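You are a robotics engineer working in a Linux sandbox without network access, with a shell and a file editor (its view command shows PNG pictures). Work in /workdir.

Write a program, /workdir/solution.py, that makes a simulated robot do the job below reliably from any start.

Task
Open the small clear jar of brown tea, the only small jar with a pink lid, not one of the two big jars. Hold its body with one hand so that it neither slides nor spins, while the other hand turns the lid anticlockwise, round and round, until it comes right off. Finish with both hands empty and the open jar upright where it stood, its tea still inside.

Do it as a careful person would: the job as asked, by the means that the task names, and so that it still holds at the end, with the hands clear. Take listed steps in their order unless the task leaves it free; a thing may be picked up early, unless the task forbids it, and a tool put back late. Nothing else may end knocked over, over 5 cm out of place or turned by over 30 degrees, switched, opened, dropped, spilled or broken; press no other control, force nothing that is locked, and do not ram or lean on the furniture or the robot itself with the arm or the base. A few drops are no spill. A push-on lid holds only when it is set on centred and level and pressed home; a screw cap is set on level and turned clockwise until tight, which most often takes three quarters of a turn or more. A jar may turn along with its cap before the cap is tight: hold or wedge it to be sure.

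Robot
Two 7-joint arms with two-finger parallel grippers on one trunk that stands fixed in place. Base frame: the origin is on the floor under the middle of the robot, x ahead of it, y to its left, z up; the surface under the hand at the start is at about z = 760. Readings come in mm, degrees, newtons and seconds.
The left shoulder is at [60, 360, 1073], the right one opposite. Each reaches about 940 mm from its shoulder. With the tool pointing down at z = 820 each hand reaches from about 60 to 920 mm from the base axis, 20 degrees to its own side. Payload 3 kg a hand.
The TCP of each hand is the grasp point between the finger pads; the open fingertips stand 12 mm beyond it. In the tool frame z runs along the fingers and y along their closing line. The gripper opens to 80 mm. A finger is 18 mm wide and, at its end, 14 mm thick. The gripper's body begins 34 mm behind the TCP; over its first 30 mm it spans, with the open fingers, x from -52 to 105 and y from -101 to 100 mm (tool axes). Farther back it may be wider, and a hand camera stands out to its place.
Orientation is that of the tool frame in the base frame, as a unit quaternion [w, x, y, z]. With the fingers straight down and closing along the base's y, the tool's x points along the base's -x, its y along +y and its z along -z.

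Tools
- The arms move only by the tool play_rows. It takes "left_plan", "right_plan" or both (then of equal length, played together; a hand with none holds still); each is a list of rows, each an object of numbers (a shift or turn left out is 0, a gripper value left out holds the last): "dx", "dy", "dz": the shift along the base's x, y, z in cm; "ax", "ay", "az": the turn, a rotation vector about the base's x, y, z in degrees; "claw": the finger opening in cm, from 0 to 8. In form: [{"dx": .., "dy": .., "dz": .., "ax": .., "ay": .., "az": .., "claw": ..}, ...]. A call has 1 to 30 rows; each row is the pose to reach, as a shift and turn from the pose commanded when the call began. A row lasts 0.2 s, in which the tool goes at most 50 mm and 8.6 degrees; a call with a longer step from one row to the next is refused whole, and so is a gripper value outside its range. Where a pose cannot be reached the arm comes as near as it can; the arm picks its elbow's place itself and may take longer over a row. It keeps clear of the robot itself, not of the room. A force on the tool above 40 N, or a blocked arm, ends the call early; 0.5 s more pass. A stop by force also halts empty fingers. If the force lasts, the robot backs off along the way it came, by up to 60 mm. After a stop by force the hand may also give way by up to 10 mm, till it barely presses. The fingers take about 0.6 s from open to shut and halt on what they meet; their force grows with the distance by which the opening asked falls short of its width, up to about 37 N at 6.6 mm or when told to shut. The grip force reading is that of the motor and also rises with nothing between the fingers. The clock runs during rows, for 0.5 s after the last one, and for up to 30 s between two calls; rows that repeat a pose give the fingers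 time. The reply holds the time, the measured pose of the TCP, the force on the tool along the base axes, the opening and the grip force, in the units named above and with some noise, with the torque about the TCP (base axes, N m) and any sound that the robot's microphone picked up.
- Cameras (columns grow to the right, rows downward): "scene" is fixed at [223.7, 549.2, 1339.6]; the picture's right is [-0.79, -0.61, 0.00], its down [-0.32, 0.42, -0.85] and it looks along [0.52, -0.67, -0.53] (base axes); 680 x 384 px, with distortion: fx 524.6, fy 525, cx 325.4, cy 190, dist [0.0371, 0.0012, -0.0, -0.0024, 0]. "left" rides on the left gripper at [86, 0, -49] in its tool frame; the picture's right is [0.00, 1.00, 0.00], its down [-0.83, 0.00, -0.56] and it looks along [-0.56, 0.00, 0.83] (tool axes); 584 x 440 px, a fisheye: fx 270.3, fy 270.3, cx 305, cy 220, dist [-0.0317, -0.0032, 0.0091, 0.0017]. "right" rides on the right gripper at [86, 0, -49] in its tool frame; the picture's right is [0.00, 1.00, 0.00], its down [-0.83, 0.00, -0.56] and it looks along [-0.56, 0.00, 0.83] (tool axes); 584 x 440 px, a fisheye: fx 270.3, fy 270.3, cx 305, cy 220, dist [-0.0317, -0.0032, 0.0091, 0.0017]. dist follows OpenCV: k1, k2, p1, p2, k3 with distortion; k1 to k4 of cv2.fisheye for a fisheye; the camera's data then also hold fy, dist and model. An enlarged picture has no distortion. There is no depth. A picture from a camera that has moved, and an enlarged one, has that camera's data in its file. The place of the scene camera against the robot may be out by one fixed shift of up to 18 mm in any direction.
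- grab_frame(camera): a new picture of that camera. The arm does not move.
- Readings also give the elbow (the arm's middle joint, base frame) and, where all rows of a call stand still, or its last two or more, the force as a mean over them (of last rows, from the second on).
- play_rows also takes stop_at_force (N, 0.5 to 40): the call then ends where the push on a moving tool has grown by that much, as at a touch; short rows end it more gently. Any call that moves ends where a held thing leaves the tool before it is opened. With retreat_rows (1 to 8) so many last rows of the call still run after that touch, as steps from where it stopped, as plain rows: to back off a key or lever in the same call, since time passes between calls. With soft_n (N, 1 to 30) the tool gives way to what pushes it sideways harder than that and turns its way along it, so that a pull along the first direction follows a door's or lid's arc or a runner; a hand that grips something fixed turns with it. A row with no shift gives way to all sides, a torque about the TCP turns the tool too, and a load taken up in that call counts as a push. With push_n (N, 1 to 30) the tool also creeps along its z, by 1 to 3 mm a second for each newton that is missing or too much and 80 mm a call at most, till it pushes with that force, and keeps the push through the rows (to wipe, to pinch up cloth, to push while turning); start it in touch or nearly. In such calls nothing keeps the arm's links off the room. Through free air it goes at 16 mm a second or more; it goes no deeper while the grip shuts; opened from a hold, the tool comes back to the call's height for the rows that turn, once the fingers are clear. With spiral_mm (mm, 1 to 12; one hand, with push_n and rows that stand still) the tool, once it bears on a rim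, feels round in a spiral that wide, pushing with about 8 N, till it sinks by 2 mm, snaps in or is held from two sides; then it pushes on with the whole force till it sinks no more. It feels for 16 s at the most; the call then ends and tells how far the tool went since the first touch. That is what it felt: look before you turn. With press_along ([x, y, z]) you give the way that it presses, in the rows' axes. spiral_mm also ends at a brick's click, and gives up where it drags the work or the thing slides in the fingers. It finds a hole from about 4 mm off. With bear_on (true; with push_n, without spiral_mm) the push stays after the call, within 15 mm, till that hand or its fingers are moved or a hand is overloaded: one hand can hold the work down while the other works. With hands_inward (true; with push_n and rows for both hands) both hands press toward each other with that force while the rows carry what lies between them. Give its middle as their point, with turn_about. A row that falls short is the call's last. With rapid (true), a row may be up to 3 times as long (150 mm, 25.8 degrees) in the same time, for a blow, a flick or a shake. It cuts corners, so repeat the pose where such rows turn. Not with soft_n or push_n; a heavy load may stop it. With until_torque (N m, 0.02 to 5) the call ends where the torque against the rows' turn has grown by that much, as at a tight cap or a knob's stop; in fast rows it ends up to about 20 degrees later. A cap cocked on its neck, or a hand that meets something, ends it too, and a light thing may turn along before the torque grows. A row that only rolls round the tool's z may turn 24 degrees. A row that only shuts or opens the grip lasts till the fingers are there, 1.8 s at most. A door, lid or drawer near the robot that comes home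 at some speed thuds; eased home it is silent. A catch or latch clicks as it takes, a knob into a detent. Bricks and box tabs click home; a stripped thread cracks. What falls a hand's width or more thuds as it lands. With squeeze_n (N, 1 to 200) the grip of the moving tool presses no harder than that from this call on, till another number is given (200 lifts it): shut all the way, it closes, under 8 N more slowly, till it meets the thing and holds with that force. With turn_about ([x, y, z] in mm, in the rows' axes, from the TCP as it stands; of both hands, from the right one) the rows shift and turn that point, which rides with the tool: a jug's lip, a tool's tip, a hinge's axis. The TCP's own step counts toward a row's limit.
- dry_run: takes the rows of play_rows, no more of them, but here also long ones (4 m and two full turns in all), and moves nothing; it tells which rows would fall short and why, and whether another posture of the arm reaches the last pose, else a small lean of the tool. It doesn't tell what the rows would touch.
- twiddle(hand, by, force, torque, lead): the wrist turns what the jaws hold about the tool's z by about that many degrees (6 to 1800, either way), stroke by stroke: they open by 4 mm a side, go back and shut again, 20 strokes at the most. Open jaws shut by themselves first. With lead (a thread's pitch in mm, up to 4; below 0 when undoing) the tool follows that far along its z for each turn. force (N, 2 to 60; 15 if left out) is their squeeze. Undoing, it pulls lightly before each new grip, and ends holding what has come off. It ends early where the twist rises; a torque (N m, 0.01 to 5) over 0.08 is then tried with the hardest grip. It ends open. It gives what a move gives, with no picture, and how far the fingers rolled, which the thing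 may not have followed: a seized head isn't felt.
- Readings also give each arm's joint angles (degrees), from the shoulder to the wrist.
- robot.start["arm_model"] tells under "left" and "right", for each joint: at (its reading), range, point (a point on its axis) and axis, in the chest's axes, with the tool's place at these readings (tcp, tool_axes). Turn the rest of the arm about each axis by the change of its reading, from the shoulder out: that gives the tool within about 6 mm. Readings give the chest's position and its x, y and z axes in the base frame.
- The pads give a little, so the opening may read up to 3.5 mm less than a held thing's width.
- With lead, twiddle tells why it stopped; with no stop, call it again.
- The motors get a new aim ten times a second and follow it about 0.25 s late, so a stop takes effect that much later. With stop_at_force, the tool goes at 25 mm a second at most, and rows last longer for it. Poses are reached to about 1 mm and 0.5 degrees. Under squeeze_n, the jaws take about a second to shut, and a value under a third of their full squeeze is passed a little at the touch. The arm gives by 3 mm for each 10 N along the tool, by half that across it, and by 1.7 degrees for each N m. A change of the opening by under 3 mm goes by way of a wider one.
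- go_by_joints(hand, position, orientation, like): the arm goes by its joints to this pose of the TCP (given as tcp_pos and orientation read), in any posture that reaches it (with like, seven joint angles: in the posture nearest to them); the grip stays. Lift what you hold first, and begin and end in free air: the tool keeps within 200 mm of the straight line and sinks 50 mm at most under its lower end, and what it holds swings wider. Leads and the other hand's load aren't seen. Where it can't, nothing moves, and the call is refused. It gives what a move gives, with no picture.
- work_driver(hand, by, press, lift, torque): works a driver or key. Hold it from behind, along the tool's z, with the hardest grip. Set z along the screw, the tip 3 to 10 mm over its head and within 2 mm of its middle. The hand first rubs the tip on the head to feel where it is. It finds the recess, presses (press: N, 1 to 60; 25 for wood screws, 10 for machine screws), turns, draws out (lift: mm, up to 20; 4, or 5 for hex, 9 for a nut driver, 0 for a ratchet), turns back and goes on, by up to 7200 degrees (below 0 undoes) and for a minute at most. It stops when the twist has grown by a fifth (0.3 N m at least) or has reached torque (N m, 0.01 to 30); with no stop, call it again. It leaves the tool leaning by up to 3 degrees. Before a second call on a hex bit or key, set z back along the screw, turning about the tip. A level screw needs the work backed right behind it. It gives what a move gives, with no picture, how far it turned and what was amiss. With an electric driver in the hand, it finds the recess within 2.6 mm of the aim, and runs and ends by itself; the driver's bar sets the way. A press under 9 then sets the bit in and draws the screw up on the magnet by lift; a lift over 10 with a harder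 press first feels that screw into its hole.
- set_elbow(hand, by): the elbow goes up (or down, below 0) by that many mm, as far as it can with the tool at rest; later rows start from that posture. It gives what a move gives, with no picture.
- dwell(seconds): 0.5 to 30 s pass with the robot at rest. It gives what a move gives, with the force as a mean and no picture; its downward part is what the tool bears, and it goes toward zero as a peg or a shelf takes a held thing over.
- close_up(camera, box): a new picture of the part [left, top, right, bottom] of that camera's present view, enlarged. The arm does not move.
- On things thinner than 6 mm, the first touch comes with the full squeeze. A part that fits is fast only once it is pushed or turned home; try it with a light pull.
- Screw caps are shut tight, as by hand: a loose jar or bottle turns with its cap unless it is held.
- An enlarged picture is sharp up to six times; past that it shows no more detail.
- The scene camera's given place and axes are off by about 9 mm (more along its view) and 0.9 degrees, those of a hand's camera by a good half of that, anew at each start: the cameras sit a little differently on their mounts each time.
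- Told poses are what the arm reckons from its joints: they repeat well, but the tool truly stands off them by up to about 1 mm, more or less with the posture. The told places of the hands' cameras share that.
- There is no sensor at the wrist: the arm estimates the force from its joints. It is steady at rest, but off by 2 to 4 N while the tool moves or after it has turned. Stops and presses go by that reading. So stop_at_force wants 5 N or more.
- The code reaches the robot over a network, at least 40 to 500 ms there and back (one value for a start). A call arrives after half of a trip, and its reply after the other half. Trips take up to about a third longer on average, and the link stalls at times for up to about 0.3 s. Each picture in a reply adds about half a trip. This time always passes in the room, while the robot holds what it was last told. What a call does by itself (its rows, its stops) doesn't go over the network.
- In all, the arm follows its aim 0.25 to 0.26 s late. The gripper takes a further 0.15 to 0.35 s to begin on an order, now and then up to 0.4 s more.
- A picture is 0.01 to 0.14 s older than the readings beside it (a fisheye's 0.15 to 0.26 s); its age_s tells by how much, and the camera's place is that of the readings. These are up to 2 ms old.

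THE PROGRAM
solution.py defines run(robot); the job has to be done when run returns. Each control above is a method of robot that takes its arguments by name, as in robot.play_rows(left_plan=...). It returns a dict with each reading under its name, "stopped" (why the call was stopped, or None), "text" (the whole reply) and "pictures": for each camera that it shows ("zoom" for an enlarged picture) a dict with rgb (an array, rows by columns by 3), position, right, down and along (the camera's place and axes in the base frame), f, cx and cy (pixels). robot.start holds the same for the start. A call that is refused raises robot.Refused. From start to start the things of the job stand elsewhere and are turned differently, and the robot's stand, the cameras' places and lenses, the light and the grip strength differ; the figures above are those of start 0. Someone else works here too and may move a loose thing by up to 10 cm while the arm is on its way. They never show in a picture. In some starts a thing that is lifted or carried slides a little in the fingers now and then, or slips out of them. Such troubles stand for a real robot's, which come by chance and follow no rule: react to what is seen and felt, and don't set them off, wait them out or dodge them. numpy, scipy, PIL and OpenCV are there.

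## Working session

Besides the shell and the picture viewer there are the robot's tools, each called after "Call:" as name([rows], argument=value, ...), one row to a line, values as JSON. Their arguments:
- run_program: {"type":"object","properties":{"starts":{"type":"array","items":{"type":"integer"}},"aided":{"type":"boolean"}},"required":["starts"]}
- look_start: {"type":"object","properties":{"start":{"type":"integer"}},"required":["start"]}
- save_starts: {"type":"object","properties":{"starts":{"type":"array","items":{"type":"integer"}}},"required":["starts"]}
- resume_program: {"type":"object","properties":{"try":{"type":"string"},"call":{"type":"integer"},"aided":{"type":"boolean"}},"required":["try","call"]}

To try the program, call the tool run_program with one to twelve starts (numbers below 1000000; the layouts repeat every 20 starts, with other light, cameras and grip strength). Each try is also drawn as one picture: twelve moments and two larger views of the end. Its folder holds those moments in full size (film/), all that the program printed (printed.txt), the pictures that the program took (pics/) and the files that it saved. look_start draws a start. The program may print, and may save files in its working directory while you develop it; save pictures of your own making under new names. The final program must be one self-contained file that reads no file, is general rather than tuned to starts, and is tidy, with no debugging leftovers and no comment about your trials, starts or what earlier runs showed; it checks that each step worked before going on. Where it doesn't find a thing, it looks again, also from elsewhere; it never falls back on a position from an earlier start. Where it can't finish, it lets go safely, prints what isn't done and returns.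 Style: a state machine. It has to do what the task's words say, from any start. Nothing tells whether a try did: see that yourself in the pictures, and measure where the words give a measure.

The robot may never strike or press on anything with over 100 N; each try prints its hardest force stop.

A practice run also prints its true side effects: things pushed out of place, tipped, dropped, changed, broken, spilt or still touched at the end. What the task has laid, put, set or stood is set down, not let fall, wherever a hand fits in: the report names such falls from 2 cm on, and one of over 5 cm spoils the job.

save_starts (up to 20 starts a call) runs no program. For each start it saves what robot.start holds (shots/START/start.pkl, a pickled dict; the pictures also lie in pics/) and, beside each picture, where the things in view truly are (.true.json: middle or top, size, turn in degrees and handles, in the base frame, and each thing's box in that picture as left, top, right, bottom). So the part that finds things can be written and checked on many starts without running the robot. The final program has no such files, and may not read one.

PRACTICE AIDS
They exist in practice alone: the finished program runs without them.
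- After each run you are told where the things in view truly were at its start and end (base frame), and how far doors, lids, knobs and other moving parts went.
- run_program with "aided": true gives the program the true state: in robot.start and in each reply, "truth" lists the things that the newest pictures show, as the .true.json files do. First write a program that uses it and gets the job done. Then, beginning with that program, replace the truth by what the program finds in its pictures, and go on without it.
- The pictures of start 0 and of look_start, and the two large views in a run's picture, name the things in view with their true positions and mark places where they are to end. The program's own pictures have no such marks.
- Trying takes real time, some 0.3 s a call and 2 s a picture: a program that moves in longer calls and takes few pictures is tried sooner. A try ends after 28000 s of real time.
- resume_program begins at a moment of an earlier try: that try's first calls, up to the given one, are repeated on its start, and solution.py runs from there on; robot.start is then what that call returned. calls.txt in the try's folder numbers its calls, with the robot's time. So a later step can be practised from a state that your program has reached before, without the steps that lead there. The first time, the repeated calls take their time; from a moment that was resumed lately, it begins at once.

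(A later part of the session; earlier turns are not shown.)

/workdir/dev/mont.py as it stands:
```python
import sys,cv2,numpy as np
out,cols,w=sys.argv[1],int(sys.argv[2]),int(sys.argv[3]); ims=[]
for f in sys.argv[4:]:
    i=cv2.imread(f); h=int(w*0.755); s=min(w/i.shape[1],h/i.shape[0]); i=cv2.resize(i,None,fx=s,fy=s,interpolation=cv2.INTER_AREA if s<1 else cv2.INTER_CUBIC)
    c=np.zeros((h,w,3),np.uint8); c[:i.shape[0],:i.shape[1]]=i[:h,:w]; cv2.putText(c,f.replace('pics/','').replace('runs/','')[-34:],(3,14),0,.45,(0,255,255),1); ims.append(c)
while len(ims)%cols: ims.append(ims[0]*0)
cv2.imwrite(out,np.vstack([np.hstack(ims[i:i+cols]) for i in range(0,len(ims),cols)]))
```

Call:
run_program(starts=[101,103,105,108,114,116,118,119], aided=true)

```text
start 101: the program ran to its end; ended at 233 s after 123 calls; force stops 0; side effects: pack was pushed out of place; picture: runs/019_start101/film.png
truly, at the start (base frame, mm): filled brown tea jar middle [425.0, -150.0, 812.0], turned 19.0 degrees; dial middle [500.0, -300.0, 808.0], turned to 0.0 degrees (shut 0.0, open 355.0); kitchen timer middle [500.0, -300.0, 777.0], turned -90.0 degrees; small screw lid middle [425.0, -150.0, 860.0], turned 19.0 degrees; scale tare button middle [821.0, 36.0, 777.0], slid to -0.0 (shut 0.0, open 2.0); syrup pump middle [903.0, -130.0, 924.0], slid to -0.0 (shut 0.0, open 13.0); scale power button middle [843.0, 36.0, 777.0], slid to -0.0 (shut 0.0, open 2.0); small screw lid middle [660.0, -140.0, 767.0], turned -90.0 degrees; filter bag pack middle [931.0, 62.0, 797.0]; weighing tub middle [933.0, 62.0, 803.0], turned -92.0 degrees; open packing jar middle [725.0, -215.0, 812.0], turned -75.0 degrees; kitchen scale middle [909.0, 50.0, 770.0], turned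 -90.0 degrees; tea scoop middle [745.0, -400.0, 777.0], turned -8.0 degrees; syrup bottle middle [920.0, -130.0, 826.0], turned -90.0 degrees; stalk end middle [652.0, 298.0, 761.0], turned 60.0 degrees; tongs middle [511.0, 255.0, 775.0], turned -90.0 degrees
truly, at the end (base frame, mm): filled brown tea jar middle [629.0, 163.0, 812.0], turned 19.0 degrees; small screw lid middle [462.0, 495.0, 767.0], turned -71.0 degrees; tongs middle [511.0, 255.0, 775.0], turned -90.0 degrees; scale tare button middle [821.0, 36.0, 777.0], slid to -0.0 (shut 0.0, open 2.0); leaf crumb middle [658.0, 570.0, 761.0], turned 10.0 degrees; scale power button middle [843.0, 36.0, 777.0], slid to -0.0 (shut 0.0, open 2.0); small screw lid middle [660.0, -140.0, 767.0], turned -90.0 degrees; stalk end middle [640.0, 664.0, 761.0], turned 10.0 degrees; leaf crumb middle [695.0, 625.0, 761.0], turned -70.0 degrees; syrup pump middle [903.0, -130.0, 924.0], slid to -0.0 (shut 0.0, open 13.0); stalk tray middle [866.0, 265.0, 782.0], turned -90.0 degrees; filter bag pack middle [931.0, 62.0, 797.0]; weighing tub middle [933.0, 62.0, 803.0], turned -92.0 degrees; open packing jar middle [725.0, -215.0, 812.0], turned -75.0 degrees; kitchen scale middle [909.0, 50.0, 770.0], turned -90.0 degrees; leaf jar middle [788.0, 741.0, 886.0], turned -78.0 degrees
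truly, parts that move: dial turns from 0 (shut) to 355 (open) degrees: 0 at the start, 0 to 0 on the way, 0 at the end; scale tare button slides from 0 (shut) to 2 (open) mm: -0 at the start, -0 to -0 on the way, -0 at the end; syrup pump slides from 0 (shut) to 13 (open) mm: -0 at the start, -0 to -0 on the way, -0 at the end; scale power button slides from 0 (shut) to 2 (open) mm: -0 at the start, -0 to -0 on the way, -0 at the end
MOVED to [629. 163.]
[628.4 163.2 867. ] right 70.0 [461.9 495.2]
Done: lid taken off, lid on the table, open jar standing.

start 103: the program ran to its end; ended at 224 s after 123 calls; force stops 0; side effects: none; picture: runs/019_start103/film.png
truly, at the start (base frame, mm): filled brown tea jar middle [552.0, -40.0, 812.0], turned 16.0 degrees; dial middle [550.0, -200.0, 808.0], turned to 0.0 degrees (shut 0.0, open 355.0); kitchen timer middle [550.0, -200.0, 777.0], turned -90.0 degrees; small screw lid middle [552.0, -40.0, 860.0], turned 16.0 degrees; open packing jar middle [775.0, -115.0, 812.0], turned -75.0 degrees; tea scoop middle [795.0, -300.0, 777.0], turned -8.0 degrees; small screw lid middle [710.0, -40.0, 767.0], turned -90.0 degrees; tongs middle [561.0, 355.0, 775.0], turned -90.0 degrees; wide funnel middle [890.0, -185.0, 798.0], turned -90.0 degrees; scale tare button middle [871.0, 135.0, 777.0], slid to -0.0 (shut 0.0, open 2.0); scale power button middle [893.0, 135.0, 777.0], slid to -0.0 (shut 0.0, open 2.0); batch card middle [735.0, -550.0, 761.0], turned -87.0 degrees; syrup pump middle [953.0, -30.0, 924.0], slid to -0.0 (shut 0.0, open 13.0)
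truly, at the end (base frame, mm): filled brown tea jar middle [575.0, -89.0, 812.0], turned 15.0 degrees; small screw lid middle [494.0, -379.0, 767.0], turned -81.0 degrees; dial middle [550.0, -200.0, 808.0], turned to 0.0 degrees (shut 0.0, open 355.0); small screw lid middle [710.0, -40.0, 767.0], turned -90.0 degrees; open packing jar middle [775.0, -115.0, 812.0], turned -75.0 degrees; kitchen timer middle [550.0, -200.0, 777.0], turned -90.0 degrees; syrup pump middle [953.0, -30.0, 924.0], slid to -0.0 (shut 0.0, open 13.0); batch card middle [735.0, -550.0, 761.0], turned -87.0 degrees; tea scoop middle [795.0, -300.0, 777.0], turned -8.0 degrees; scale tare button middle [871.0, 135.0, 777.0], slid to -0.0 (shut 0.0, open 2.0); wide funnel middle [890.0, -185.0, 798.0], turned -90.0 degrees; scale power button middle [893.0, 135.0, 777.0], slid to -0.0 (shut 0.0, open 2.0); syrup bottle middle [970.0, -30.0, 826.0], turned -90.0 degrees
truly, parts that move: dial turns from 0 (shut) to 355 (open) degrees: 0 at the start, 0 to 0 on the way, 0 at the end; scale tare button slides from 0 (shut) to 2 (open) mm: -0 at the start, -0 to -0 on the way, -0 at the end; scale power button slides from 0 (shut) to 2 (open) mm: -0 at the start, -0 to -0 on the way, -0 at the end; syrup pump slides from 0 (shut) to 13 (open) mm: -0 at the start, -0 to -0 on the way, -0 at the end
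MOVED to [576. -89.]
[575.  -88.9 867. ] left -100.0 [ 493.3 -379.1]
Done: lid taken off, lid on the table, open jar standing.

start 105: the program ran to its end; ended at 242 s after 163 calls; force stops 0; side effects: pack tipped; pack was pushed out of place; pack was dropped, not set down; picture: runs/019_start105/film.png
truly, at the start (base frame, mm): filled brown tea jar middle [388.0, -35.0, 812.0], turned -106.0 degrees; dial middle [500.0, -250.0, 808.0], turned to 0.0 degrees (shut 0.0, open 355.0); kitchen timer middle [500.0, -250.0, 777.0], turned -90.0 degrees; open packing jar middle [725.0, -165.0, 812.0], turned -75.0 degrees; scale tare button middle [821.0, 86.0, 777.0], slid to -0.0 (shut 0.0, open 2.0); tea scoop middle [745.0, -350.0, 777.0], turned -8.0 degrees; small screw lid middle [388.0, -35.0, 860.0], turned -106.0 degrees; tongs middle [511.0, 305.0, 775.0], turned -90.0 degrees; small screw lid middle [660.0, -90.0, 767.0], turned -90.0 degrees; stalk tray middle [866.0, 315.0, 782.0], turned -90.0 degrees; syrup pump middle [903.0, -80.0, 924.0], slid to -0.0 (shut 0.0, open 13.0); filter bag pack middle [931.0, 112.0, 797.0]; weighing tub middle [933.0, 112.0, 803.0], turned -92.0 degrees; kitchen scale middle [909.0, 100.0, 770.0], turned -90.0 degrees; wide funnel middle [840.0, -235.0, 798.0], turned -90.0 degrees; ikat cloth middle [1053.0, 210.0, 1099.0], its own corners [[1058.0, 808.0, 770.0], [1053.0, -416.0, 768.0], [1056.0, -430.0, 1422.0], [1056.0, 923.0, 1422.0]], 3% lying open
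truly, at the end (base frame, mm): filled brown tea jar middle [309.0, -397.0, 38.0], turned -3.0 degrees; dial middle [500.0, -250.0, 808.0], turned to -0.0 degrees (shut 0.0, open 355.0); kitchen timer middle [500.0, -250.0, 777.0], turned -90.0 degrees; tongs middle [511.0, 305.0, 775.0], turned -90.0 degrees
truly, parts that move: dial turns from 0 (shut) to 355 (open) degrees: 0 at the start, 0 to 0 on the way, -0 at the end; scale tare button slides from 0 (shut) to 2 (open) mm: -0 at the start, -0 to -0 on the way, -0 at the end; syrup pump slides from 0 (shut) to 13 (open) mm: -0 at the start, -0 to -0 on the way, -0 at the end
MOVED to [ 557. -121.]
SURVEY: no small jar with a pink lid is in sight
SURVEY: no small jar with a pink lid is in sight
SURVEY: no small jar with a pink lid is in sight
SURVEY: no small jar with a pink lid is in sight
SURVEY: no small jar with a pink lid is in sight
SURVEY: no small jar with a pink lid is in sight
SURVEY: no small jar with a pink lid is in sight
SURVEY: no small jar with a pink lid is in sight
Not done: lid taken off, lid on the table, open jar standing.

start 108: the program ran to its end; ended at 300 s after 163 calls; force stops 0; side effects: pack tipped; pack was pushed out of place; pack was dropped, not set down; picture: runs/019_start108/film.png
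truly, at the start (base frame, mm): filled brown tea jar middle [669.0, 14.0, 812.0], turned -13.0 degrees; tongs middle [561.0, 255.0, 775.0], turned -90.0 degrees; dial middle [550.0, -300.0, 808.0], turned to 0.0 degrees (shut 0.0, open 355.0); small screw lid middle [669.0, 14.0, 860.0], turned -13.0 degrees; open packing jar middle [775.0, -215.0, 812.0], turned -75.0 degrees; kitchen timer middle [550.0, -300.0, 777.0], turned -90.0 degrees; small screw lid middle [710.0, -140.0, 767.0], turned -90.0 degrees; syrup pump middle [953.0, -130.0, 924.0], slid to -0.0 (shut 0.0, open 13.0); wide funnel middle [890.0, -285.0, 798.0], turned -90.0 degrees; tea scoop middle [795.0, -400.0, 777.0], turned -8.0 degrees; stalk tray middle [916.0, 264.0, 782.0], turned -90.0 degrees
truly, at the end (base frame, mm): filled brown tea jar middle [394.0, -596.0, 798.0], turned -3.0 degrees; dial middle [550.0, -300.0, 808.0], turned to 0.0 degrees (shut 0.0, open 355.0); kitchen timer middle [550.0, -300.0, 777.0], turned -90.0 degrees; tongs middle [561.0, 255.0, 775.0], turned -90.0 degrees
truly, parts that move: dial turns from 0 (shut) to 355 (open) degrees: 0 at the start, 0 to 0 on the way, 0 at the end; syrup pump slides from 0 (shut) to 13 (open) mm: -0 at the start, -0 to -0 on the way, -0 at the end
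MOVED to [ 672. -247.]
SURVEY: no small jar with a pink lid is in sight
SURVEY: no small jar with a pink lid is in sight
SURVEY: no small jar with a pink lid is in sight
SURVEY: no small jar with a pink lid is in sight
SURVEY: no small jar with a pink lid is in sight
SURVEY: no small jar with a pink lid is in sight
SURVEY: no small jar with a pink lid is in sight
SURVEY: no small jar with a pink lid is in sight
Not done: lid taken off, lid on the table, open jar standing.

start 114: the program ran to its end; ended at 251 s after 124 calls; force stops 1, the hardest at 40 N; side effects: pack was pushed out of place; picture: runs/019_start114/film.png
truly, at the start (base frame, mm): filled brown tea jar middle [570.0, 23.0, 812.0], turned 30.0 degrees; tongs middle [561.0, 355.0, 775.0], turned -90.0 degrees; small screw lid middle [570.0, 23.0, 860.0], turned 30.0 degrees; dial middle [550.0, -200.0, 808.0], turned to 0.0 degrees (shut 0.0, open 355.0); kitchen timer middle [550.0, -200.0, 777.0], turned -90.0 degrees; open packing jar middle [775.0, -115.0, 812.0], turned -75.0 degrees; tea scoop middle [795.0, -300.0, 777.0], turned -8.0 degrees; small screw lid middle [710.0, -40.0, 767.0], turned -90.0 degrees; wide funnel middle [890.0, -185.0, 798.0], turned -90.0 degrees; syrup pump middle [953.0, -30.0, 924.0], slid to -0.0 (shut 0.0, open 13.0)
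truly, at the end (base frame, mm): filled brown tea jar middle [641.0, 164.0, 812.0], turned 32.0 degrees; small screw lid middle [510.0, -397.0, 767.0], turned -56.0 degrees; dial middle [550.0, -200.0, 808.0], turned to 0.0 degrees (shut 0.0, open 355.0); kitchen timer middle [550.0, -200.0, 777.0], turned -90.0 degrees; tongs middle [561.0, 355.0, 775.0], turned -90.0 degrees; small screw lid middle [710.0, -40.0, 767.0], turned -90.0 degrees; batch card middle [735.0, -550.0, 761.0], turned -87.0 degrees; open packing jar middle [775.0, -115.0, 812.0], turned -75.0 degrees; tea scoop middle [795.0, -300.0, 777.0], turned -8.0 degrees; syrup pump middle [953.0, -30.0, 924.0], slid to -0.0 (shut 0.0, open 13.0)
truly, parts that move: dial turns from 0 (shut) to 355 (open) degrees: 0 at the start, 0 to 0 on the way, 0 at the end; syrup pump slides from 0 (shut) to 13 (open) mm: -0 at the start, -0 to -0 on the way, -0 at the end; scale tare button slides from 0 (shut) to 2 (open) mm: -0 at the start, -0 to -0 on the way, -0 at the end; scale power button slides from 0 (shut) to 2 (open) mm: -0 at the start, -0 to -0 on the way, -0 at the end
MOVED to [640. 162.]
[640.4 161.4 867. ] left 20.0 [ 508.6 -397.4]
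Done: lid taken off, lid on the table, open jar standing.

start 116: the program ran to its end; ended at 241 s after 123 calls; force stops 0; side effects: pack was pushed out of place; picture: runs/019_start116/film.png
truly, at the start (base frame, mm): filled brown tea jar middle [453.0, 0.0, 812.0], turned 51.0 degrees; dial middle [500.0, -200.0, 808.0], turned to 0.0 degrees (shut 0.0, open 355.0); kitchen timer middle [500.0, -200.0, 777.0], turned -90.0 degrees; small screw lid middle [453.0, 0.0, 860.0], turned 51.0 degrees; open packing jar middle [725.0, -115.0, 812.0], turned -75.0 degrees; tongs middle [511.0, 355.0, 775.0], turned -90.0 degrees; small screw lid middle [660.0, -40.0, 767.0], turned -90.0 degrees; tea scoop middle [745.0, -300.0, 777.0], turned -8.0 degrees; wide funnel middle [840.0, -185.0, 798.0], turned -90.0 degrees; syrup pump middle [903.0, -30.0, 924.0], slid to -0.0 (shut 0.0, open 13.0); scale tare button middle [821.0, 135.0, 777.0], slid to -0.0 (shut 0.0, open 2.0); scale power button middle [843.0, 135.0, 777.0], slid to -0.0 (shut 0.0, open 2.0)
truly, at the end (base frame, mm): filled brown tea jar middle [379.0, 219.0, 812.0], turned 51.0 degrees; small screw lid middle [425.0, 60.0, 767.0], turned -39.0 degrees; tongs middle [511.0, 355.0, 775.0], turned -90.0 degrees; dial middle [500.0, -200.0, 808.0], turned to 0.0 degrees (shut 0.0, open 355.0); small screw lid middle [660.0, -40.0, 767.0], turned -90.0 degrees; kitchen timer middle [500.0, -200.0, 777.0], turned -90.0 degrees; open packing jar middle [725.0, -115.0, 812.0], turned -75.0 degrees
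truly, parts that move: dial turns from 0 (shut) to 355 (open) degrees: 0 at the start, 0 to 0 on the way, 0 at the end; syrup pump slides from 0 (shut) to 13 (open) mm: -0 at the start, -0 to -0 on the way, -0 at the end; scale tare button slides from 0 (shut) to 2 (open) mm: -0 at the start, -0 to -0 on the way, -0 at the end; scale power button slides from 0 (shut) to 2 (open) mm: -0 at the start, -0 to -0 on the way, -0 at the end
MOVED to [377. 220.]
[377.4 220.1 867.1] left -100.0 [425.2  59.4]
Done: lid taken off, lid on the table, open jar standing.

start 118: the program ran to its end; ended at 260 s after 123 calls; force stops 0; side effects: pack was pushed out of place; picture: runs/019_start118/film.png
truly, at the start (base frame, mm): filled brown tea jar middle [453.0, -158.0, 812.0], turned 17.0 degrees; small screw lid middle [453.0, -158.0, 860.0], turned 17.0 degrees; dial middle [500.0, -250.0, 808.0], turned to 0.0 degrees (shut 0.0, open 355.0); kitchen timer middle [500.0, -250.0, 777.0], turned -90.0 degrees; small screw lid middle [660.0, -90.0, 767.0], turned -90.0 degrees; tongs middle [511.0, 305.0, 775.0], turned -90.0 degrees; open packing jar middle [725.0, -165.0, 812.0], turned -75.0 degrees
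truly, at the end (base frame, mm): filled brown tea jar middle [615.0, -188.0, 812.0], turned 15.0 degrees; small screw lid middle [550.0, -404.0, 767.0], turned -76.0 degrees; open packing jar middle [725.0, -165.0, 812.0], turned -75.0 degrees; dial middle [500.0, -250.0, 808.0], turned to 0.0 degrees (shut 0.0, open 355.0); small screw lid middle [660.0, -90.0, 767.0], turned -90.0 degrees; kitchen timer middle [500.0, -250.0, 777.0], turned -90.0 degrees; syrup pump middle [903.0, -80.0, 924.0], slid to -0.0 (shut 0.0, open 13.0); tea scoop middle [745.0, -350.0, 777.0], turned -8.0 degrees; batch card middle [685.0, -600.0, 761.0], turned -87.0 degrees; wide funnel middle [840.0, -235.0, 798.0], turned -90.0 degrees; syrup bottle middle [920.0, -80.0, 826.0], turned -90.0 degrees; rubber stamp middle [850.0, -530.0, 799.0], turned -85.0 degrees; small screw lid middle [965.0, -200.0, 860.0], turned -75.0 degrees
truly, parts that move: dial turns from 0 (shut) to 355 (open) degrees: 0 at the start, 0 to 0 on the way, 0 at the end; syrup pump slides from 0 (shut) to 13 (open) mm: -0 at the start, -0 to -0 on the way, -0 at the end; scale tare button slides from 0 (shut) to 2 (open) mm: -0 at the start, -0 to -0 on the way, -0 at the end; scale power button slides from 0 (shut) to 2 (open) mm: -0 at the start, -0 to -0 on the way, -0 at the end
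MOVED to [ 613. -188.]
[ 614.9 -186.9  867. ] left -70.0 [ 549.6 -402.2]
Done: lid taken off, lid on the table, open jar standing.

start 119: the program ran to its end; ended at 240 s after 124 calls; force stops 0; side effects: pack was pushed out of place; picture: runs/019_start119/film.png
truly, at the start (base frame, mm): filled brown tea jar middle [531.0, 7.0, 812.0], turned -175.0 degrees; dial middle [550.0, -250.0, 808.0], turned to 0.0 degrees (shut 0.0, open 355.0); kitchen timer middle [550.0, -250.0, 777.0], turned -90.0 degrees; small screw lid middle [531.0, 7.0, 860.0], turned -175.0 degrees; tongs middle [561.0, 305.0, 775.0], turned -90.0 degrees; open packing jar middle [775.0, -165.0, 812.0], turned -75.0 degrees; small screw lid middle [710.0, -90.0, 767.0], turned -90.0 degrees; tea scoop middle [795.0, -350.0, 777.0], turned -8.0 degrees; wide funnel middle [890.0, -235.0, 798.0], turned -90.0 degrees; syrup pump middle [953.0, -80.0, 924.0], slid to -0.0 (shut 0.0, open 13.0); scale tare button middle [871.0, 85.0, 777.0], slid to -0.0 (shut 0.0, open 2.0); batch card middle [735.0, -600.0, 761.0], turned -87.0 degrees
truly, at the end (base frame, mm): filled brown tea jar middle [650.0, 141.0, 812.0], turned -164.0 degrees; small screw lid middle [438.0, 483.0, 767.0], turned 105.0 degrees; tongs middle [561.0, 305.0, 775.0], turned -90.0 degrees; leaf crumb middle [750.0, 170.0, 761.0], turned -80.0 degrees; leaf crumb middle [715.0, 270.0, 761.0], turned 30.0 degrees; small screw lid middle [710.0, -90.0, 767.0], turned -90.0 degrees; stalk end middle [702.0, 348.0, 761.0], turned 60.0 degrees; stalk end middle [689.0, 541.0, 761.0], turned -55.0 degrees; leaf crumb middle [702.0, 490.0, 761.0], turned 70.0 degrees; scale tare button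 middle [871.0, 85.0, 777.0], slid to -0.0 (shut 0.0, open 2.0); leaf crumb middle [722.0, 410.0, 761.0], turned -40.0 degrees; scale power button middle [893.0, 85.0, 777.0], slid to -0.0 (shut 0.0, open 2.0); leaf crumb middle [708.0, 620.0, 761.0], turned 10.0 degrees; open packing jar middle [775.0, -165.0, 812.0], turned -75.0 degrees; syrup pump middle [953.0, -80.0, 924.0], slid to -0.0 (shut 0.0, open 13.0); stalk end middle [690.0, 714.0, 761.0], turned 10.0 degrees
truly, parts that move: dial turns from 0 (shut) to 355 (open) degrees: 0 at the start, 0 to 0 on the way, 0 at the end; syrup pump slides from 0 (shut) to 13 (open) mm: -0 at the start, -0 to -0 on the way, -0 at the end; scale tare button slides from 0 (shut) to 2 (open) mm: -0 at the start, -0 to -0 on the way, -0 at the end; scale power button slides from 0 (shut) to 2 (open) mm: -0 at the start, -0 to -0 on the way, -0 at the end
MOVED to [644. 139.]
[650.4 139.6 866.9] right 10.0 [437.6 482.9]
Done: lid taken off, lid on the table, open jar standing.
```

```bash
cd /workdir/runs && for r in 105 108 114 119; do echo "#### $r"; grep -n -E 'STOP|TEXT|^==' 019_start$r/trace.txt | cut -c1-260 | head -12; done
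```

```text
#### 105
64:== survey
97:== start_over
110:== survey
143:== start_over
156:== survey
189:== start_over
202:== survey
235:== start_over
248:== survey
266:   TEXT time_s: 154.2 | left joints allow a turn about the tool's z of: [220.0, -100.0] | heard: thud, thud
270:   TEXT time_s: 156.2 | right joints allow a turn about the tool's z of: [100.0, -220.0] | heard: thud
283:== start_over
#### 108
64:== survey
97:== start_over
110:== survey
143:== start_over
156:== survey
163:   TEXT time_s: 114.4 | right joints allow a turn about the tool's z of: [200.0, -250.0] | heard: thud
190:== start_over
203:== survey
236:== start_over
249:== survey
282:== start_over
295:== survey
#### 114
64:== survey
80:== calibrate
120:== make_plan
122:== approach
146:== hold
150:== reach
164:== unscrew
255:== lift
259:== lay
272:97 217.5 play_rows {'right_plan': (17, {'dz': -2.3}), 'stop_at_force': 7.0} STOP stopped in row 14 (right hand): the force on the tool passed its limit at 40 N (the readings are from after the stop); the commanded pose is now the measured one
275:   TEXT time_s: 217.5 | right joints allow a turn about the tool's z of: [360.0, -50.0] | stops so far: 1, the hardest at 40 N | stopped in row 14 (right hand): the force on the tool passed its limit at 40 N (the readings are from after the stop); the comm
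303:== find_lid
#### 119
64:== survey
80:== calibrate
120:== make_plan
122:== approach
146:== hold
150:== reach
164:== unscrew
255:== lift
259:== lay
272:97 207.1 play_rows {'left_plan': (17, {'dz': -2.3}), 'stop_at_force': 7.0} STOP stopped in row 14 (left hand): the force on the tool changed by as much as was asked; the commanded pose now lies on the row's line, as far along as the tool got
275:   TEXT time_s: 207.1 | left joints allow a turn about the tool's z of: [70.0, -360.0] | stopped in row 14 (left hand): the force on the tool changed by as much as was asked; the commanded pose now lies on the row's line, as far along as the tool got
303:== find_lid
```

```bash
cd /workdir/runs && for r in 105 108; do echo "#### $r"; sed -n '13,66p' 019_start$r/trace.txt | sed -E 's/, /,/g' | grep -v '^ *l ' | cut -c1-100; done
```

```text
#### 105
5 11.6 play_rows {'right_plan': (7,{'dz': -17.0})} 
       r [387.9,-34.9,890.3] [0.9,-0.7,0.0] [0.36,0.34,0.1] 80.0 0.0 [16.0,4.5,28.3,144.7,-4.2,31.6,
6 13.7 play_rows {'right_plan': (3,{'dz': -3.0}),'stop_at_force': 12.0} 
       r [388.1,-34.7,860.2] [-0.6,1.2,-0.2] [-0.28,-0.23,0.03] 80.0 0.1 [16.9,9.5,26.5,144.7,-9.5,2
7 15.4 play_rows {'right_plan': (2,{'claw': 0.0})} 
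       r [388.0,-34.8,860.1] [-0.5,1.4,-0.2] [-0.21,-0.28,0.0] 73.5 27.9 [16.9,9.6,26.5,144.7,-9.5,2
8 19.0 play_rows {'right_plan': (15,{'dz': 13.0})} 
       r [387.7,-35.3,990.2] [-1.3,1.3,-0.6] [-0.43,-0.4,0.03] 73.3 27.6 [16.8,-9.4,27.8,141.0,6.0,4
9 22.4 play_rows {'right_plan': (14,{'dx': 16.9,'dy': -8.6})} 
       r [556.8,-121.7,990.5] [0.1,1.5,-1.6] [-0.06,-0.14,-0.01] 73.3 27.4 [7.6,6.2,18.3,123.6,-2.5,
10 25.8 play_rows {'right_plan': (14,{'dz': -12.0})} 
       r [556.7,-120.9,870.2] [1.0,0.3,-1.2] [-0.14,-0.07,-0.16] 73.3 27.3 [9.7,19.1,15.8,127.0,-9.1
11 28.8 play_rows {'right_plan': (12,{'dz': -1.0})} 
       r [556.8,-121.0,860.7] [-0.7,1.6,-0.1] [-0.22,-0.26,-0.02] 73.3 27.7 [9.9,20.3,15.4,126.9,-9.
12 30.2 play_rows {'right_plan': (2,{'claw': 8.0})} 
       r [556.8,-121.0,860.5] [-0.7,1.9,-0.1] [-0.29,-0.26,-0.09] 80.0 0.0 [9.9,20.3,15.4,126.9,-9.7
13 31.2 play_rows {'right_plan': (2,{'dz': 0.2})} 
       r [556.7,-121.0,862.3] [-1.2,1.7,0.1] [-0.4,-0.36,-0.02] 80.0 0.0 [9.9,20.1,15.4,126.9,-9.5,3
14 32.3 play_rows {'right_plan': (2,{'dz': 0.2})} 
       r [556.5,-120.9,864.1] [-0.7,0.9,-0.5] [-0.08,-0.17,-0.08] 80.0 0.0 [9.8,19.9,15.5,126.9,-9.4
15 33.3 play_rows {'right_plan': (2,{'dz': 0.2})} 
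       r [556.6,-121.1,865.7] [-0.4,0.8,-0.8] [-0.12,-0.35,-0.07] 80.0 0.0 [9.8,19.6,15.6,127.0,-9.3
16 34.3 play_rows {'right_plan': (2,{'dz': 0.2})} 
       r [556.9,-121.1,867.8] [-0.6,0.4,-0.8] [-0.05,-0.27,0.02] 80.0 0.2 [9.7,19.4,15.6,127.0,-9.2,
17 35.3 play_rows {'right_plan': (2,{'dz': 0.2})} 
       r [556.6,-120.9,870.2] [0.1,0.0,-1.0] [-0.15,-0.21,-0.12] 80.0 0.0 [9.7,19.1,15.7,127.0,-9.0,
18 36.3 play_rows {'right_plan': (2,{'dz': 0.2})} 
       r [556.7,-120.9,872.2] [-0.1,0.9,-1.3] [-0.14,-0.16,-0.13] 80.0 0.0 [9.7,18.9,15.8,127.0,-8.9
19 37.4 play_rows {'right_plan': (2,{'dz': 0.2})} 
       r [556.7,-121.0,873.8] [-0.6,0.7,-1.5] [-0.09,-0.23,-0.15] 80.0 0.1 [9.6,18.7,15.8,127.0,-8.8
20 38.4 play_rows {'right_plan': (2,{'dz': 0.2})} 
       r [556.8,-121.1,875.5] [-0.1,1.3,-1.8] [-0.1,-0.21,-0.07] 80.0 0.0 [9.6,18.4,15.9,127.0,-8.6,
21 41.0 play_rows {'right_plan': (10,{'dz': 17.4})} 
       r [556.9,-121.3,1050.5] [-1.4,0.1,-0.9] [-0.12,-0.36,-0.13] 80.0 0.0 [8.0,1.9,17.8,119.5,-0.6
== survey
22 42.0 play_rows {'left_plan': (2,{'dx': -0.01,'dy': -0.04,'dz': 2.0})} 
#### 108
5 11.3 play_rows {'right_plan': (7,{'dz': -17.0})} 
       r [669.3,14.7,889.7] [-0.4,1.2,1.4] [-0.09,0.08,0.11] 79.9 0.1 [24.9,41.2,8.5,85.4,-6.9,53.9,
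6 13.7 play_rows {'right_plan': (3,{'dz': -3.0}),'stop_at_force': 12.0} 
       r [669.1,14.2,859.8] [0.5,0.5,-0.9] [-0.07,-0.09,0.05] 79.9 0.0 [25.1,43.7,8.1,85.7,-7.2,51.0
7 15.9 play_rows {'right_plan': (2,{'claw': 0.0})} 
       r [669.2,14.1,860.1] [0.0,0.5,-1.2] [-0.02,-0.15,-0.07] 73.2 40.2 [25.1,43.7,8.1,85.8,-7.2,51
8 19.9 play_rows {'right_plan': (15,{'dz': 13.0})} 
       r [669.0,14.2,990.3] [0.3,-0.5,-2.3] [0.06,-0.07,-0.06] 73.2 39.9 [24.7,34.2,9.0,81.7,-5.6,64
9 24.6 play_rows {'right_plan': (19,{'dx': 0.3,'dy': -26.1})} 
       r [671.8,-247.2,989.9] [0.5,1.4,-1.5] [-0.16,-0.03,-0.01] 73.2 39.7 [7.1,17.3,3.7,107.9,-1.3,
10 28.3 play_rows {'right_plan': (14,{'dz': -12.0})} 
       r [672.1,-246.7,870.2] [0.4,-1.0,-1.1] [0.18,0.08,-0.01] 73.2 39.6 [7.5,28.0,3.2,111.2,-2.3,4
11 31.7 play_rows {'right_plan': (12,{'dz': -1.0})} 
       r [672.0,-246.4,860.4] [-0.9,-0.1,-0.3] [-0.02,-0.22,0.0] 73.2 39.7 [7.5,29.0,3.1,111.2,-2.3,
12 33.4 play_rows {'right_plan': (2,{'claw': 8.0})} 
       r [672.0,-246.4,860.4] [0.2,0.4,-0.3] [-0.09,-0.12,-0.01] 79.9 0.1 [7.5,29.0,3.2,111.3,-2.3,3
13 34.7 play_rows {'right_plan': (2,{'dz': 0.2})} 
       r [672.1,-246.5,862.2] [1.6,0.2,-2.3] [-0.17,0.0,-0.13] 79.9 0.1 [7.5,28.8,3.1,111.3,-2.3,40.
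14 36.1 play_rows {'right_plan': (2,{'dz': 0.2})} 
       r [672.0,-246.3,864.2] [1.9,-0.7,-2.2] [-0.05,0.11,-0.05] 79.9 0.0 [7.5,28.6,3.1,111.3,-2.3,4
15 37.4 play_rows {'right_plan': (2,{'dz': 0.2})} 
       r [672.0,-246.2,865.7] [1.4,-0.5,-2.2] [0.0,0.0,0.02] 79.9 0.1 [7.5,28.4,3.2,111.3,-2.3,40.3,
16 38.7 play_rows {'right_plan': (2,{'dz': 0.2})} 
       r [672.0,-246.3,867.4] [1.6,-1.5,-2.0] [0.23,0.03,-0.2] 79.9 0.1 [7.5,28.2,3.2,111.3,-2.3,40.
17 40.1 play_rows {'right_plan': (2,{'dz': 0.2})} 
       r [672.1,-246.2,869.9] [1.1,-1.2,-1.8] [0.14,0.09,-0.03] 79.9 0.0 [7.5,28.0,3.2,111.3,-2.3,40
18 41.4 play_rows {'right_plan': (2,{'dz': 0.2})} 
       r [671.8,-246.1,871.6] [2.2,0.0,-2.5] [-0.01,0.26,-0.08] 79.9 0.0 [7.5,27.8,3.2,111.2,-2.2,41
19 42.8 play_rows {'right_plan': (2,{'dz': 0.2})} 
       r [672.1,-246.2,873.6] [-0.7,-0.1,-2.3] [0.06,-0.06,-0.1] 79.9 0.1 [7.5,27.6,3.2,111.2,-2.2,4
20 44.1 play_rows {'right_plan': (2,{'dz': 0.2})} 
       r [672.1,-246.1,875.6] [-0.4,-0.1,-2.1] [0.07,-0.09,0.01] 79.9 0.0 [7.5,27.4,3.2,111.2,-2.2,4
21 47.0 play_rows {'right_plan': (10,{'dz': 17.4})} 
       r [671.9,-247.2,1049.5] [0.2,1.2,-1.5] [-0.14,-0.09,0.03] 79.9 0.2 [7.0,13.8,3.7,103.7,-1.0,6
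== survey
22 48.4 play_rows {'left_plan': (2,{'dx': -0.01,'dy': -0.02,'dz': 2.0})} 
```

```bash
cd /workdir/runs && sed -n '255,283p' 019_start114/trace.txt | sed -E 's/, /,/g' | cut -c1-420; ls 019_start105/film
```

```text
== lift
92 198.1 play_rows {'right_plan': (17,{'dz': 3.77}),'stop_at_force': 7.0} 
       l [633.8,159.8,833.1] [1.5,-0.1,0.4] [0.11,0.22,0.28] 73.4 30.4 [34.8,40.3,-0.3,124.3,-125.0,82.9,-12.5]
       r [638.5,161.6,910.4] [-0.3,-0.3,-2.0] [-0.04,-0.09,-0.18] 73.3 32.0 [34.1,55.4,14.2,57.9,-12.7,68.2,-182.8]
== lay
93 199.8 play_rows {'right_plan': (5,{'dx': 2.6,'dy': 0.95,'az': -30.0})} 
       l [633.8,159.8,833.2] [1.9,-0.4,0.5] [0.45,0.13,0.42] 73.4 30.7 [34.8,40.3,-0.3,124.3,-125.0,82.9,-12.5]
       r [664.2,171.3,910.3] [-0.3,-0.5,-2.4] [-0.03,-0.23,0.13] 73.3 31.7 [38.1,68.8,9.7,32.8,-9.0,79.0,-156.8]
94 203.3 play_rows {'right_plan': (14,{'dx': 8.55,'dy': -23.5})} 
       l [633.8,159.7,833.2] [1.6,-0.2,0.6] [0.22,0.14,0.39] 73.4 30.8 [34.8,40.3,-0.3,124.3,-125.0,82.9,-12.5]
       r [749.8,-64.4,910.7] [1.4,0.4,-1.0] [0.0,0.18,0.08] 73.3 31.1 [18.0,47.0,7.5,71.8,-6.1,61.7,-174.1]
95 208.4 play_rows {'right_plan': (22,{'dx': -24.13,'dy': -33.32})} 
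       l [633.8,159.6,833.2] [1.9,0.4,0.2] [0.14,0.14,0.34] 73.4 30.5 [34.8,40.3,-0.3,124.3,-125.0,82.9,-12.5]
       r [508.2,-397.3,910.2] [-0.2,-0.2,-1.5] [-0.07,0.01,-0.03] 73.1 30.7 [-4.6,-0.5,-0.1,146.5,0.0,34.2,-204.9]
96 214.1 play_rows {'right_plan': (14,{'dz': -12.05}),'stop_at_force': 7.0} 
       l [633.7,159.8,833.2] [1.6,1.7,0.3] [0.17,0.01,0.24] 73.4 30.1 [34.8,40.3,-0.3,124.3,-125.0,82.8,-12.5]
       r [508.7,-397.5,789.8] [1.4,-0.7,0.2] [0.26,0.18,0.15] 73.1 31.5 [-8.3,19.0,2.9,145.5,-3.5,15.7,-202.4]
97 217.5 play_rows {'right_plan': (17,{'dz': -2.3}),'stop_at_force': 7.0} STOP stopped in row 14 (right hand): the force on the tool passed its limit at 40 N (the readings are from after the stop); the commanded pose is now the measured one
       l [633.9,159.6,833.2] [2.2,-0.9,0.8] [0.01,0.15,0.6] 73.4 30.1 [34.8,40.3,-0.3,124.3,-125.0,82.8,-12.5]
       r [508.5,-397.0,772.6] [-0.8,-0.3,1.5] [-0.15,-0.32,0.1] 73.1 30.7 [-16.2,22.4,8.8,144.5,-14.3,13.9,-194.2]
   TEXT time_s: 217.5 | right joints allow a turn about the tool's z of: [360.0,-50.0] | stops so far: 1,the hardest at 40 N | stopped in row 14 (right hand): the force on the tool passed its limit at 40 N (the readings are from after the stop); the commanded pose is now the measured one
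98 218.8 play_rows {'right_plan': (2,{'claw': 8.0})} 
       l [633.8,159.8,833.2] [2.1,-1.0,0.8] [0.06,0.17,0.49] 73.4 30.3 [34.8,40.3,-0.3,124.3,-125.0,82.9,-12.5]
       r [508.5,-396.9,772.5] [-0.1,0.7,1.7] [-0.27,-0.24,0.12] 79.9 0.2 [-16.2,22.5,8.8,144.5,-14.3,13.9,-194.3]
99 219.9 play_rows {'right_plan': (2,{'dz': 0.2})} 
       l [633.8,159.8,833.2] [2.3,-0.9,1.1] [0.15,0.15,0.44] 73.4 30.3 [34.8,40.3,-0.3,124.3,-125.0,82.9,-12.5]
       r [508.6,-397.2,774.8] [-0.1,0.7,0.9] [-0.29,-0.19,-0.01] 79.9 0.1 [-16.4,22.1,9.0,144.6,-14.2,14.2,-194.4]
100 220.9 play_rows {'right_plan': (2,{'dz': 0.2})} 
       l [633.8,159.8,833.2] [2.2,-0.7,0.8] [0.1,0.05,0.49] 73.4 30.9 [34.8,40.3,-0.3,124.3,-125.0,82.9,-12.5]
00_0s.png
01_19s.png
02_36s.png
03_56s.png
04_74s.png
05_92s.png
06_108s.png
07_130s.png
08_154s.png
09_182s.png
10_214s.png
11_242s.png
```

View /workdir/runs/019_start108/film.png

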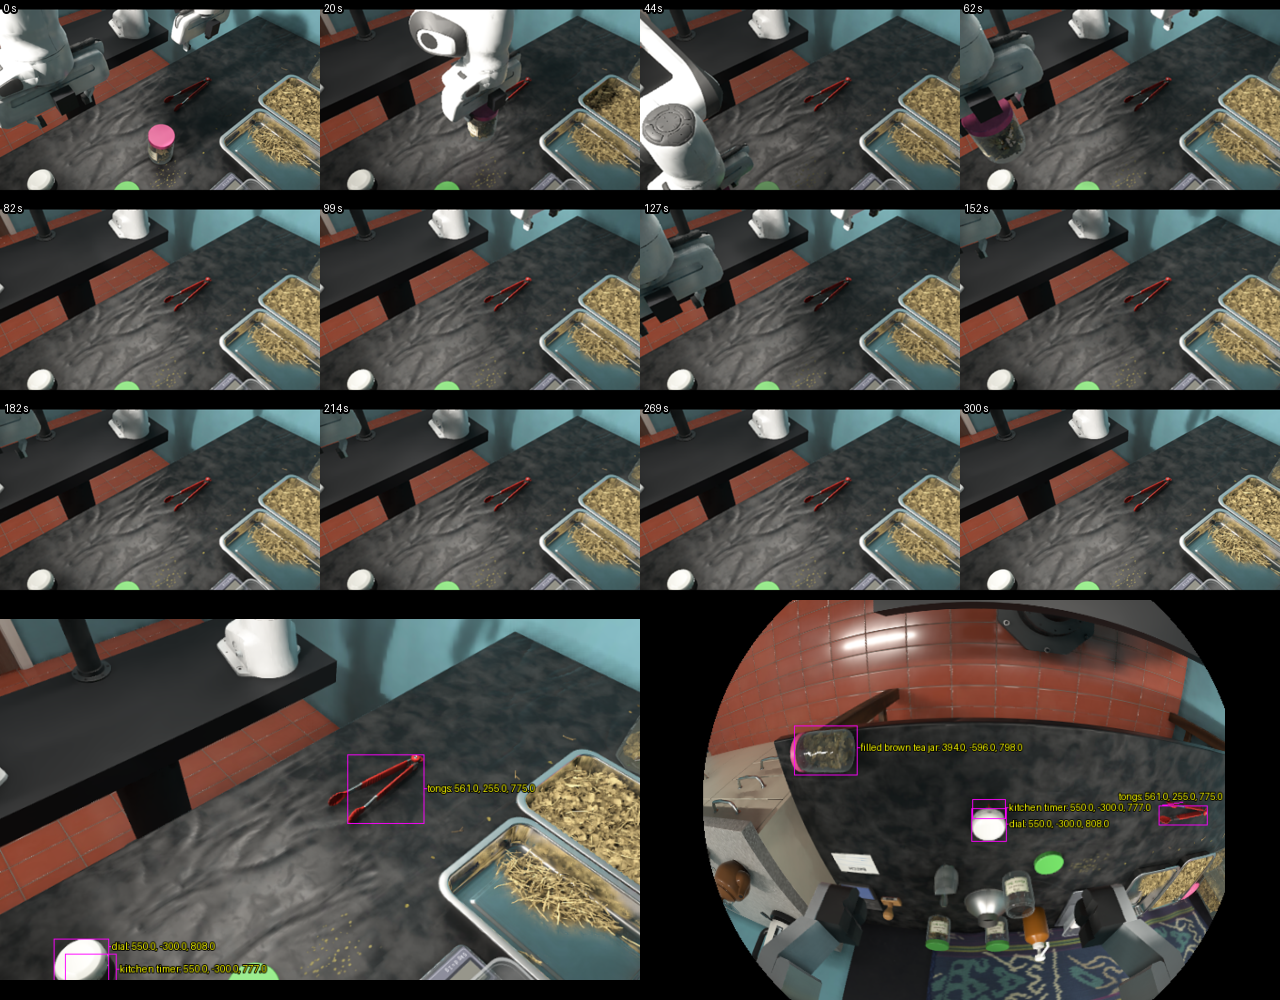

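```bash
cd /workdir/dev && ls ../runs/019_start108/pics | grep right.png | head -20; python3 mont.py /tmp/a.jpg 3 500 $(ls ../runs/019_start108/pics/*right.png | sed -n '2p;4p;7p') $(ls ../runs/019_start105/pics/*right.png | sed -n '2p;7p;13p')
```

```text
000_right.png
036_right.png
041_right.png
046_right.png
059_right.png
064_right.png
069_right.png
082_right.png
087_right.png
092_right.png
104_right.png
108_right.png
113_right.png
125_right.png
129_right.png
134_right.png
146_right.png
150_right.png
155_right.png
166_right.png
```

View /tmp/a.jpg

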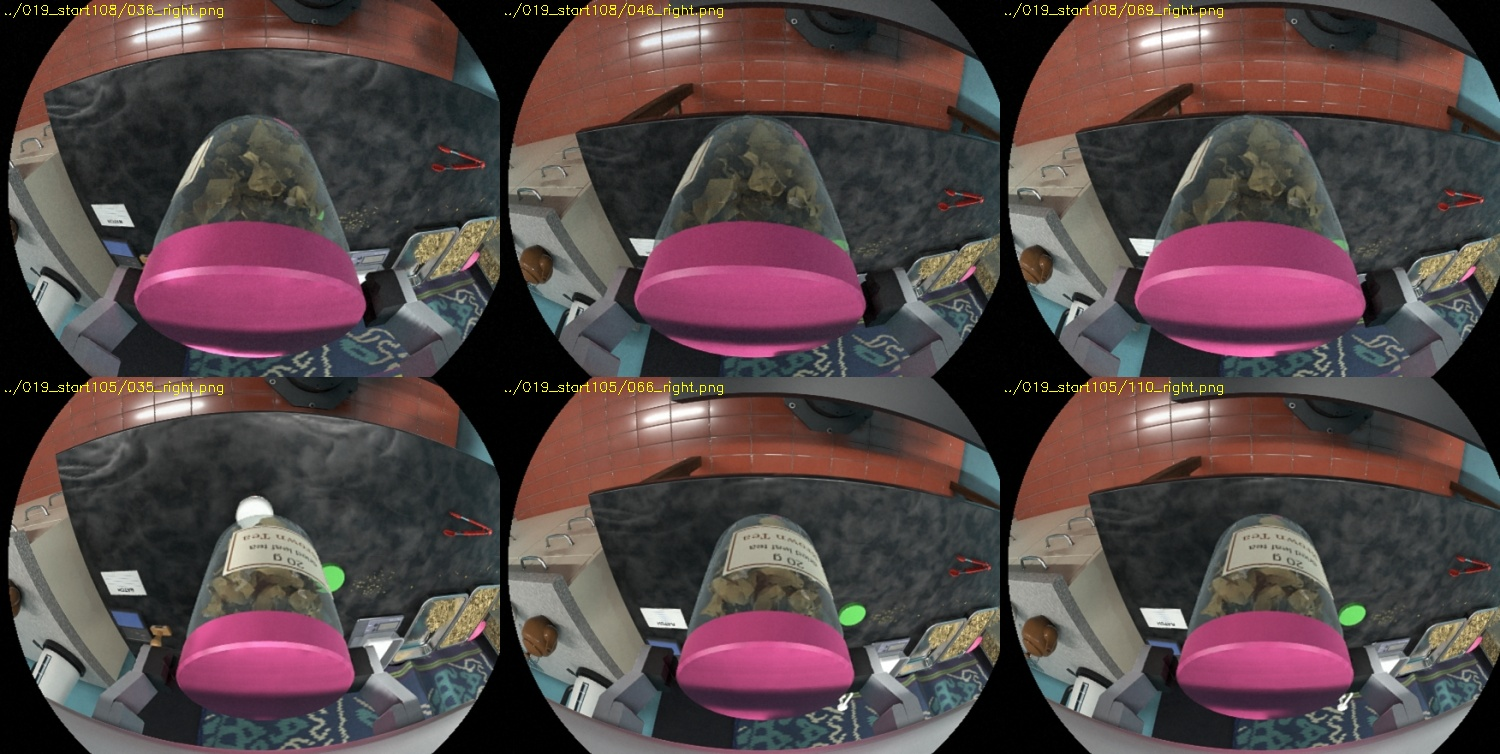

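```bash
cd /workdir && for r in 009 010 011 012 013; do echo "### $r"; cut -c1-170 runs/${r}_start1/printed.txt | head -24; done; ls dev; tail -15 runs/007_start1/calls.txt | cut -c1-200
```

```text
### 009
held [ 417.3 -150.   832.8] [-0.3  0.2  1.3] 73.4 [([425.0, -150.0, 813.0], 18.0, 0)]
open [ 417.3 -150.   832.7] [0.  0.4 0.5] 80.0 [([425.0, -150.0, 812.0], 18.0, 0)]
back 6 [ 411.5 -149.5  832.9] [1.6 0.3 1.9] 80.0 [([425.0, -150.0, 812.0], 18.0, 0)]
back 12 [ 405.8 -150.2  832.8] [1.6 0.1 0.3] 80.0 [([421.0, -147.0, 812.0], 23.0, 0)]
back 18 [ 399.7 -150.1  832.9] [ 0.9  0.6 -0.1] 80.0 [([421.0, -147.0, 812.0], 23.0, 0)]
back 30 [ 387.4 -150.2  832.8] [ 1.1 -0.4  0.6] 80.0 [([421.0, -147.0, 812.0], 23.0, 0)]
back 42 [ 375.5 -149.3  833.3] [ 1.  -0.2 -0.4] 80.0 [([421.0, -147.0, 812.0], 23.0, 0)]
back 57.5 [ 359.5 -150.3  832.9] [1.5 0.6 1.1] 80.0 [([421.0, -147.0, 812.0], 23.0, 0)]
up 90 [ 360.4 -150.2  850.1] [-0.6 -0.4  0.2] 80.0 [([421.0, -147.0, 812.0], 23.0, 0)]
up 110 [ 360.3 -150.   870.5] [ 0.9  0.1 -0.7] 80.0 [([421.0, -147.0, 812.0], 23.0, 0)]
up 150 [ 359.9 -149.9  910.4] [-0.2 -1.  -1.1] 80.0 [([421.0, -147.0, 812.0], 23.0, 0)]
up 290 [ 360.1 -149.7 1050.1] [ 0.1 -0.5 -0.5] 80.0 [([421.0, -147.0, 812.0], 23.0, 0)]
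### 010
open [ 417.3 -150.   832.7] [0.  0.3 0.6] 80.0 [([425.0, -150.0, 812.0], 18.0, 0)]
dwell [ 417.3 -150.   832.8] [ 0.4 -0.1  0.6] 80.0 [([425.0, -150.0, 812.0], 18.0, 0)]
back 2 [ 415.8 -150.   833. ] [1.6 0.2 0.7] 80.0 [([425.0, -150.0, 812.0], 18.0, 0)]
back 4 [ 413.4 -149.9  832.7] [1.6 0.2 0.9] 80.0 [([425.0, -150.0, 812.0], 18.0, 0)]
back 6 [ 411.4 -150.2  832.8] [ 1.6 -0.2  0.9] 80.0 [([425.0, -150.0, 812.0], 18.0, 0)]
back 7 [ 410.7 -149.6  832.7] [ 1.5 -0.5  0.4] 80.0 [([425.0, -150.0, 812.0], 18.0, 0)]
back 8 [ 409.4 -150.2  832.7] [ 1.2 -0.7 -0.2] 80.0 [([425.0, -150.0, 812.0], 18.0, 0)]
back 9 [ 408.3 -149.8  832.7] [ 0.5 -0.2 -0.3] 80.0 [([425.0, -150.0, 812.0], 18.0, 0)]
back 10 [ 407.1 -150.2  832.8] [0.9 0.2 0. ] 80.0 [([425.0, -150.0, 812.0], 18.0, 0)]
back 11 [ 406.4 -149.6  832.8] [1.4 0.3 0. ] 80.0 [([425.0, -150.0, 812.0], 18.0, 0)]
back 12 [ 405.  -150.1  832.9] [ 1.2 -0.2  0.2] 80.0 [([425.0, -150.0, 812.0], 18.0, 0)]
back 14 [ 403.4 -150.3  832.8] [1.3 0.4 0.7] 80.0 [([425.0, -150.0, 812.0], 18.0, 0)]
back 18 [ 400.  -149.8  832.6] [ 1.7 -0.3  0. ] 80.0 [([425.0, -150.0, 812.0], 18.0, 0)]
back 30 [ 387.3 -150.   832.8] [1.  0.3 1.3] 80.0 [([425.0, -150.0, 812.0], 18.0, 0)]
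### 011
6 [-15.   4.   0.  13.   0.] .
6 . .
6 . .
6 . .
6 . .
6 . .
5 . .
5 . .
7 . .
7 . .
12 . .
12 . .
12 . .
3 . .
3 . .
3 . .
1.5 . .
1.5 . .
### 012
slow, no dwell [ 397.7 -150.3  833.1] [ 1.1  0.1 -0.1] 80.0 [([416.0, -147.0, 812.0], 27.0, 0)]
out [ 360.4 -150.2  833.5] [1.1 0.1 0.5] 80.0 [([416.0, -147.0, 812.0], 27.0, 0)]
### 013
stepwise [-3.  2.  0.  3.  0.]
0 . .
0 . .
0.3 . .
0.6 . .
1 . .
-0.3 . .
-0.6 . .
-1 . .
1.5 . .
-1.5 . .
build.sh
cam.py
dbg.py
e1.py
e2.py
e3.py
e4.py
e5.py
exp_lib.py
f1.py
f2.py
f3.py
kin.py
load.py
mont.py
p0_head.py
p1_motion.py
p2_vision.py
p3_plan.py
p4_job.py
showfit.py
t1.py
t10.py
t2.py
t3.py
t4.py
t5.py
t6.py
t7.py
t8.py
t9.py
tr.shtail: cannot open 'runs/007_start1/calls.txt' for reading: No such file or directory
```

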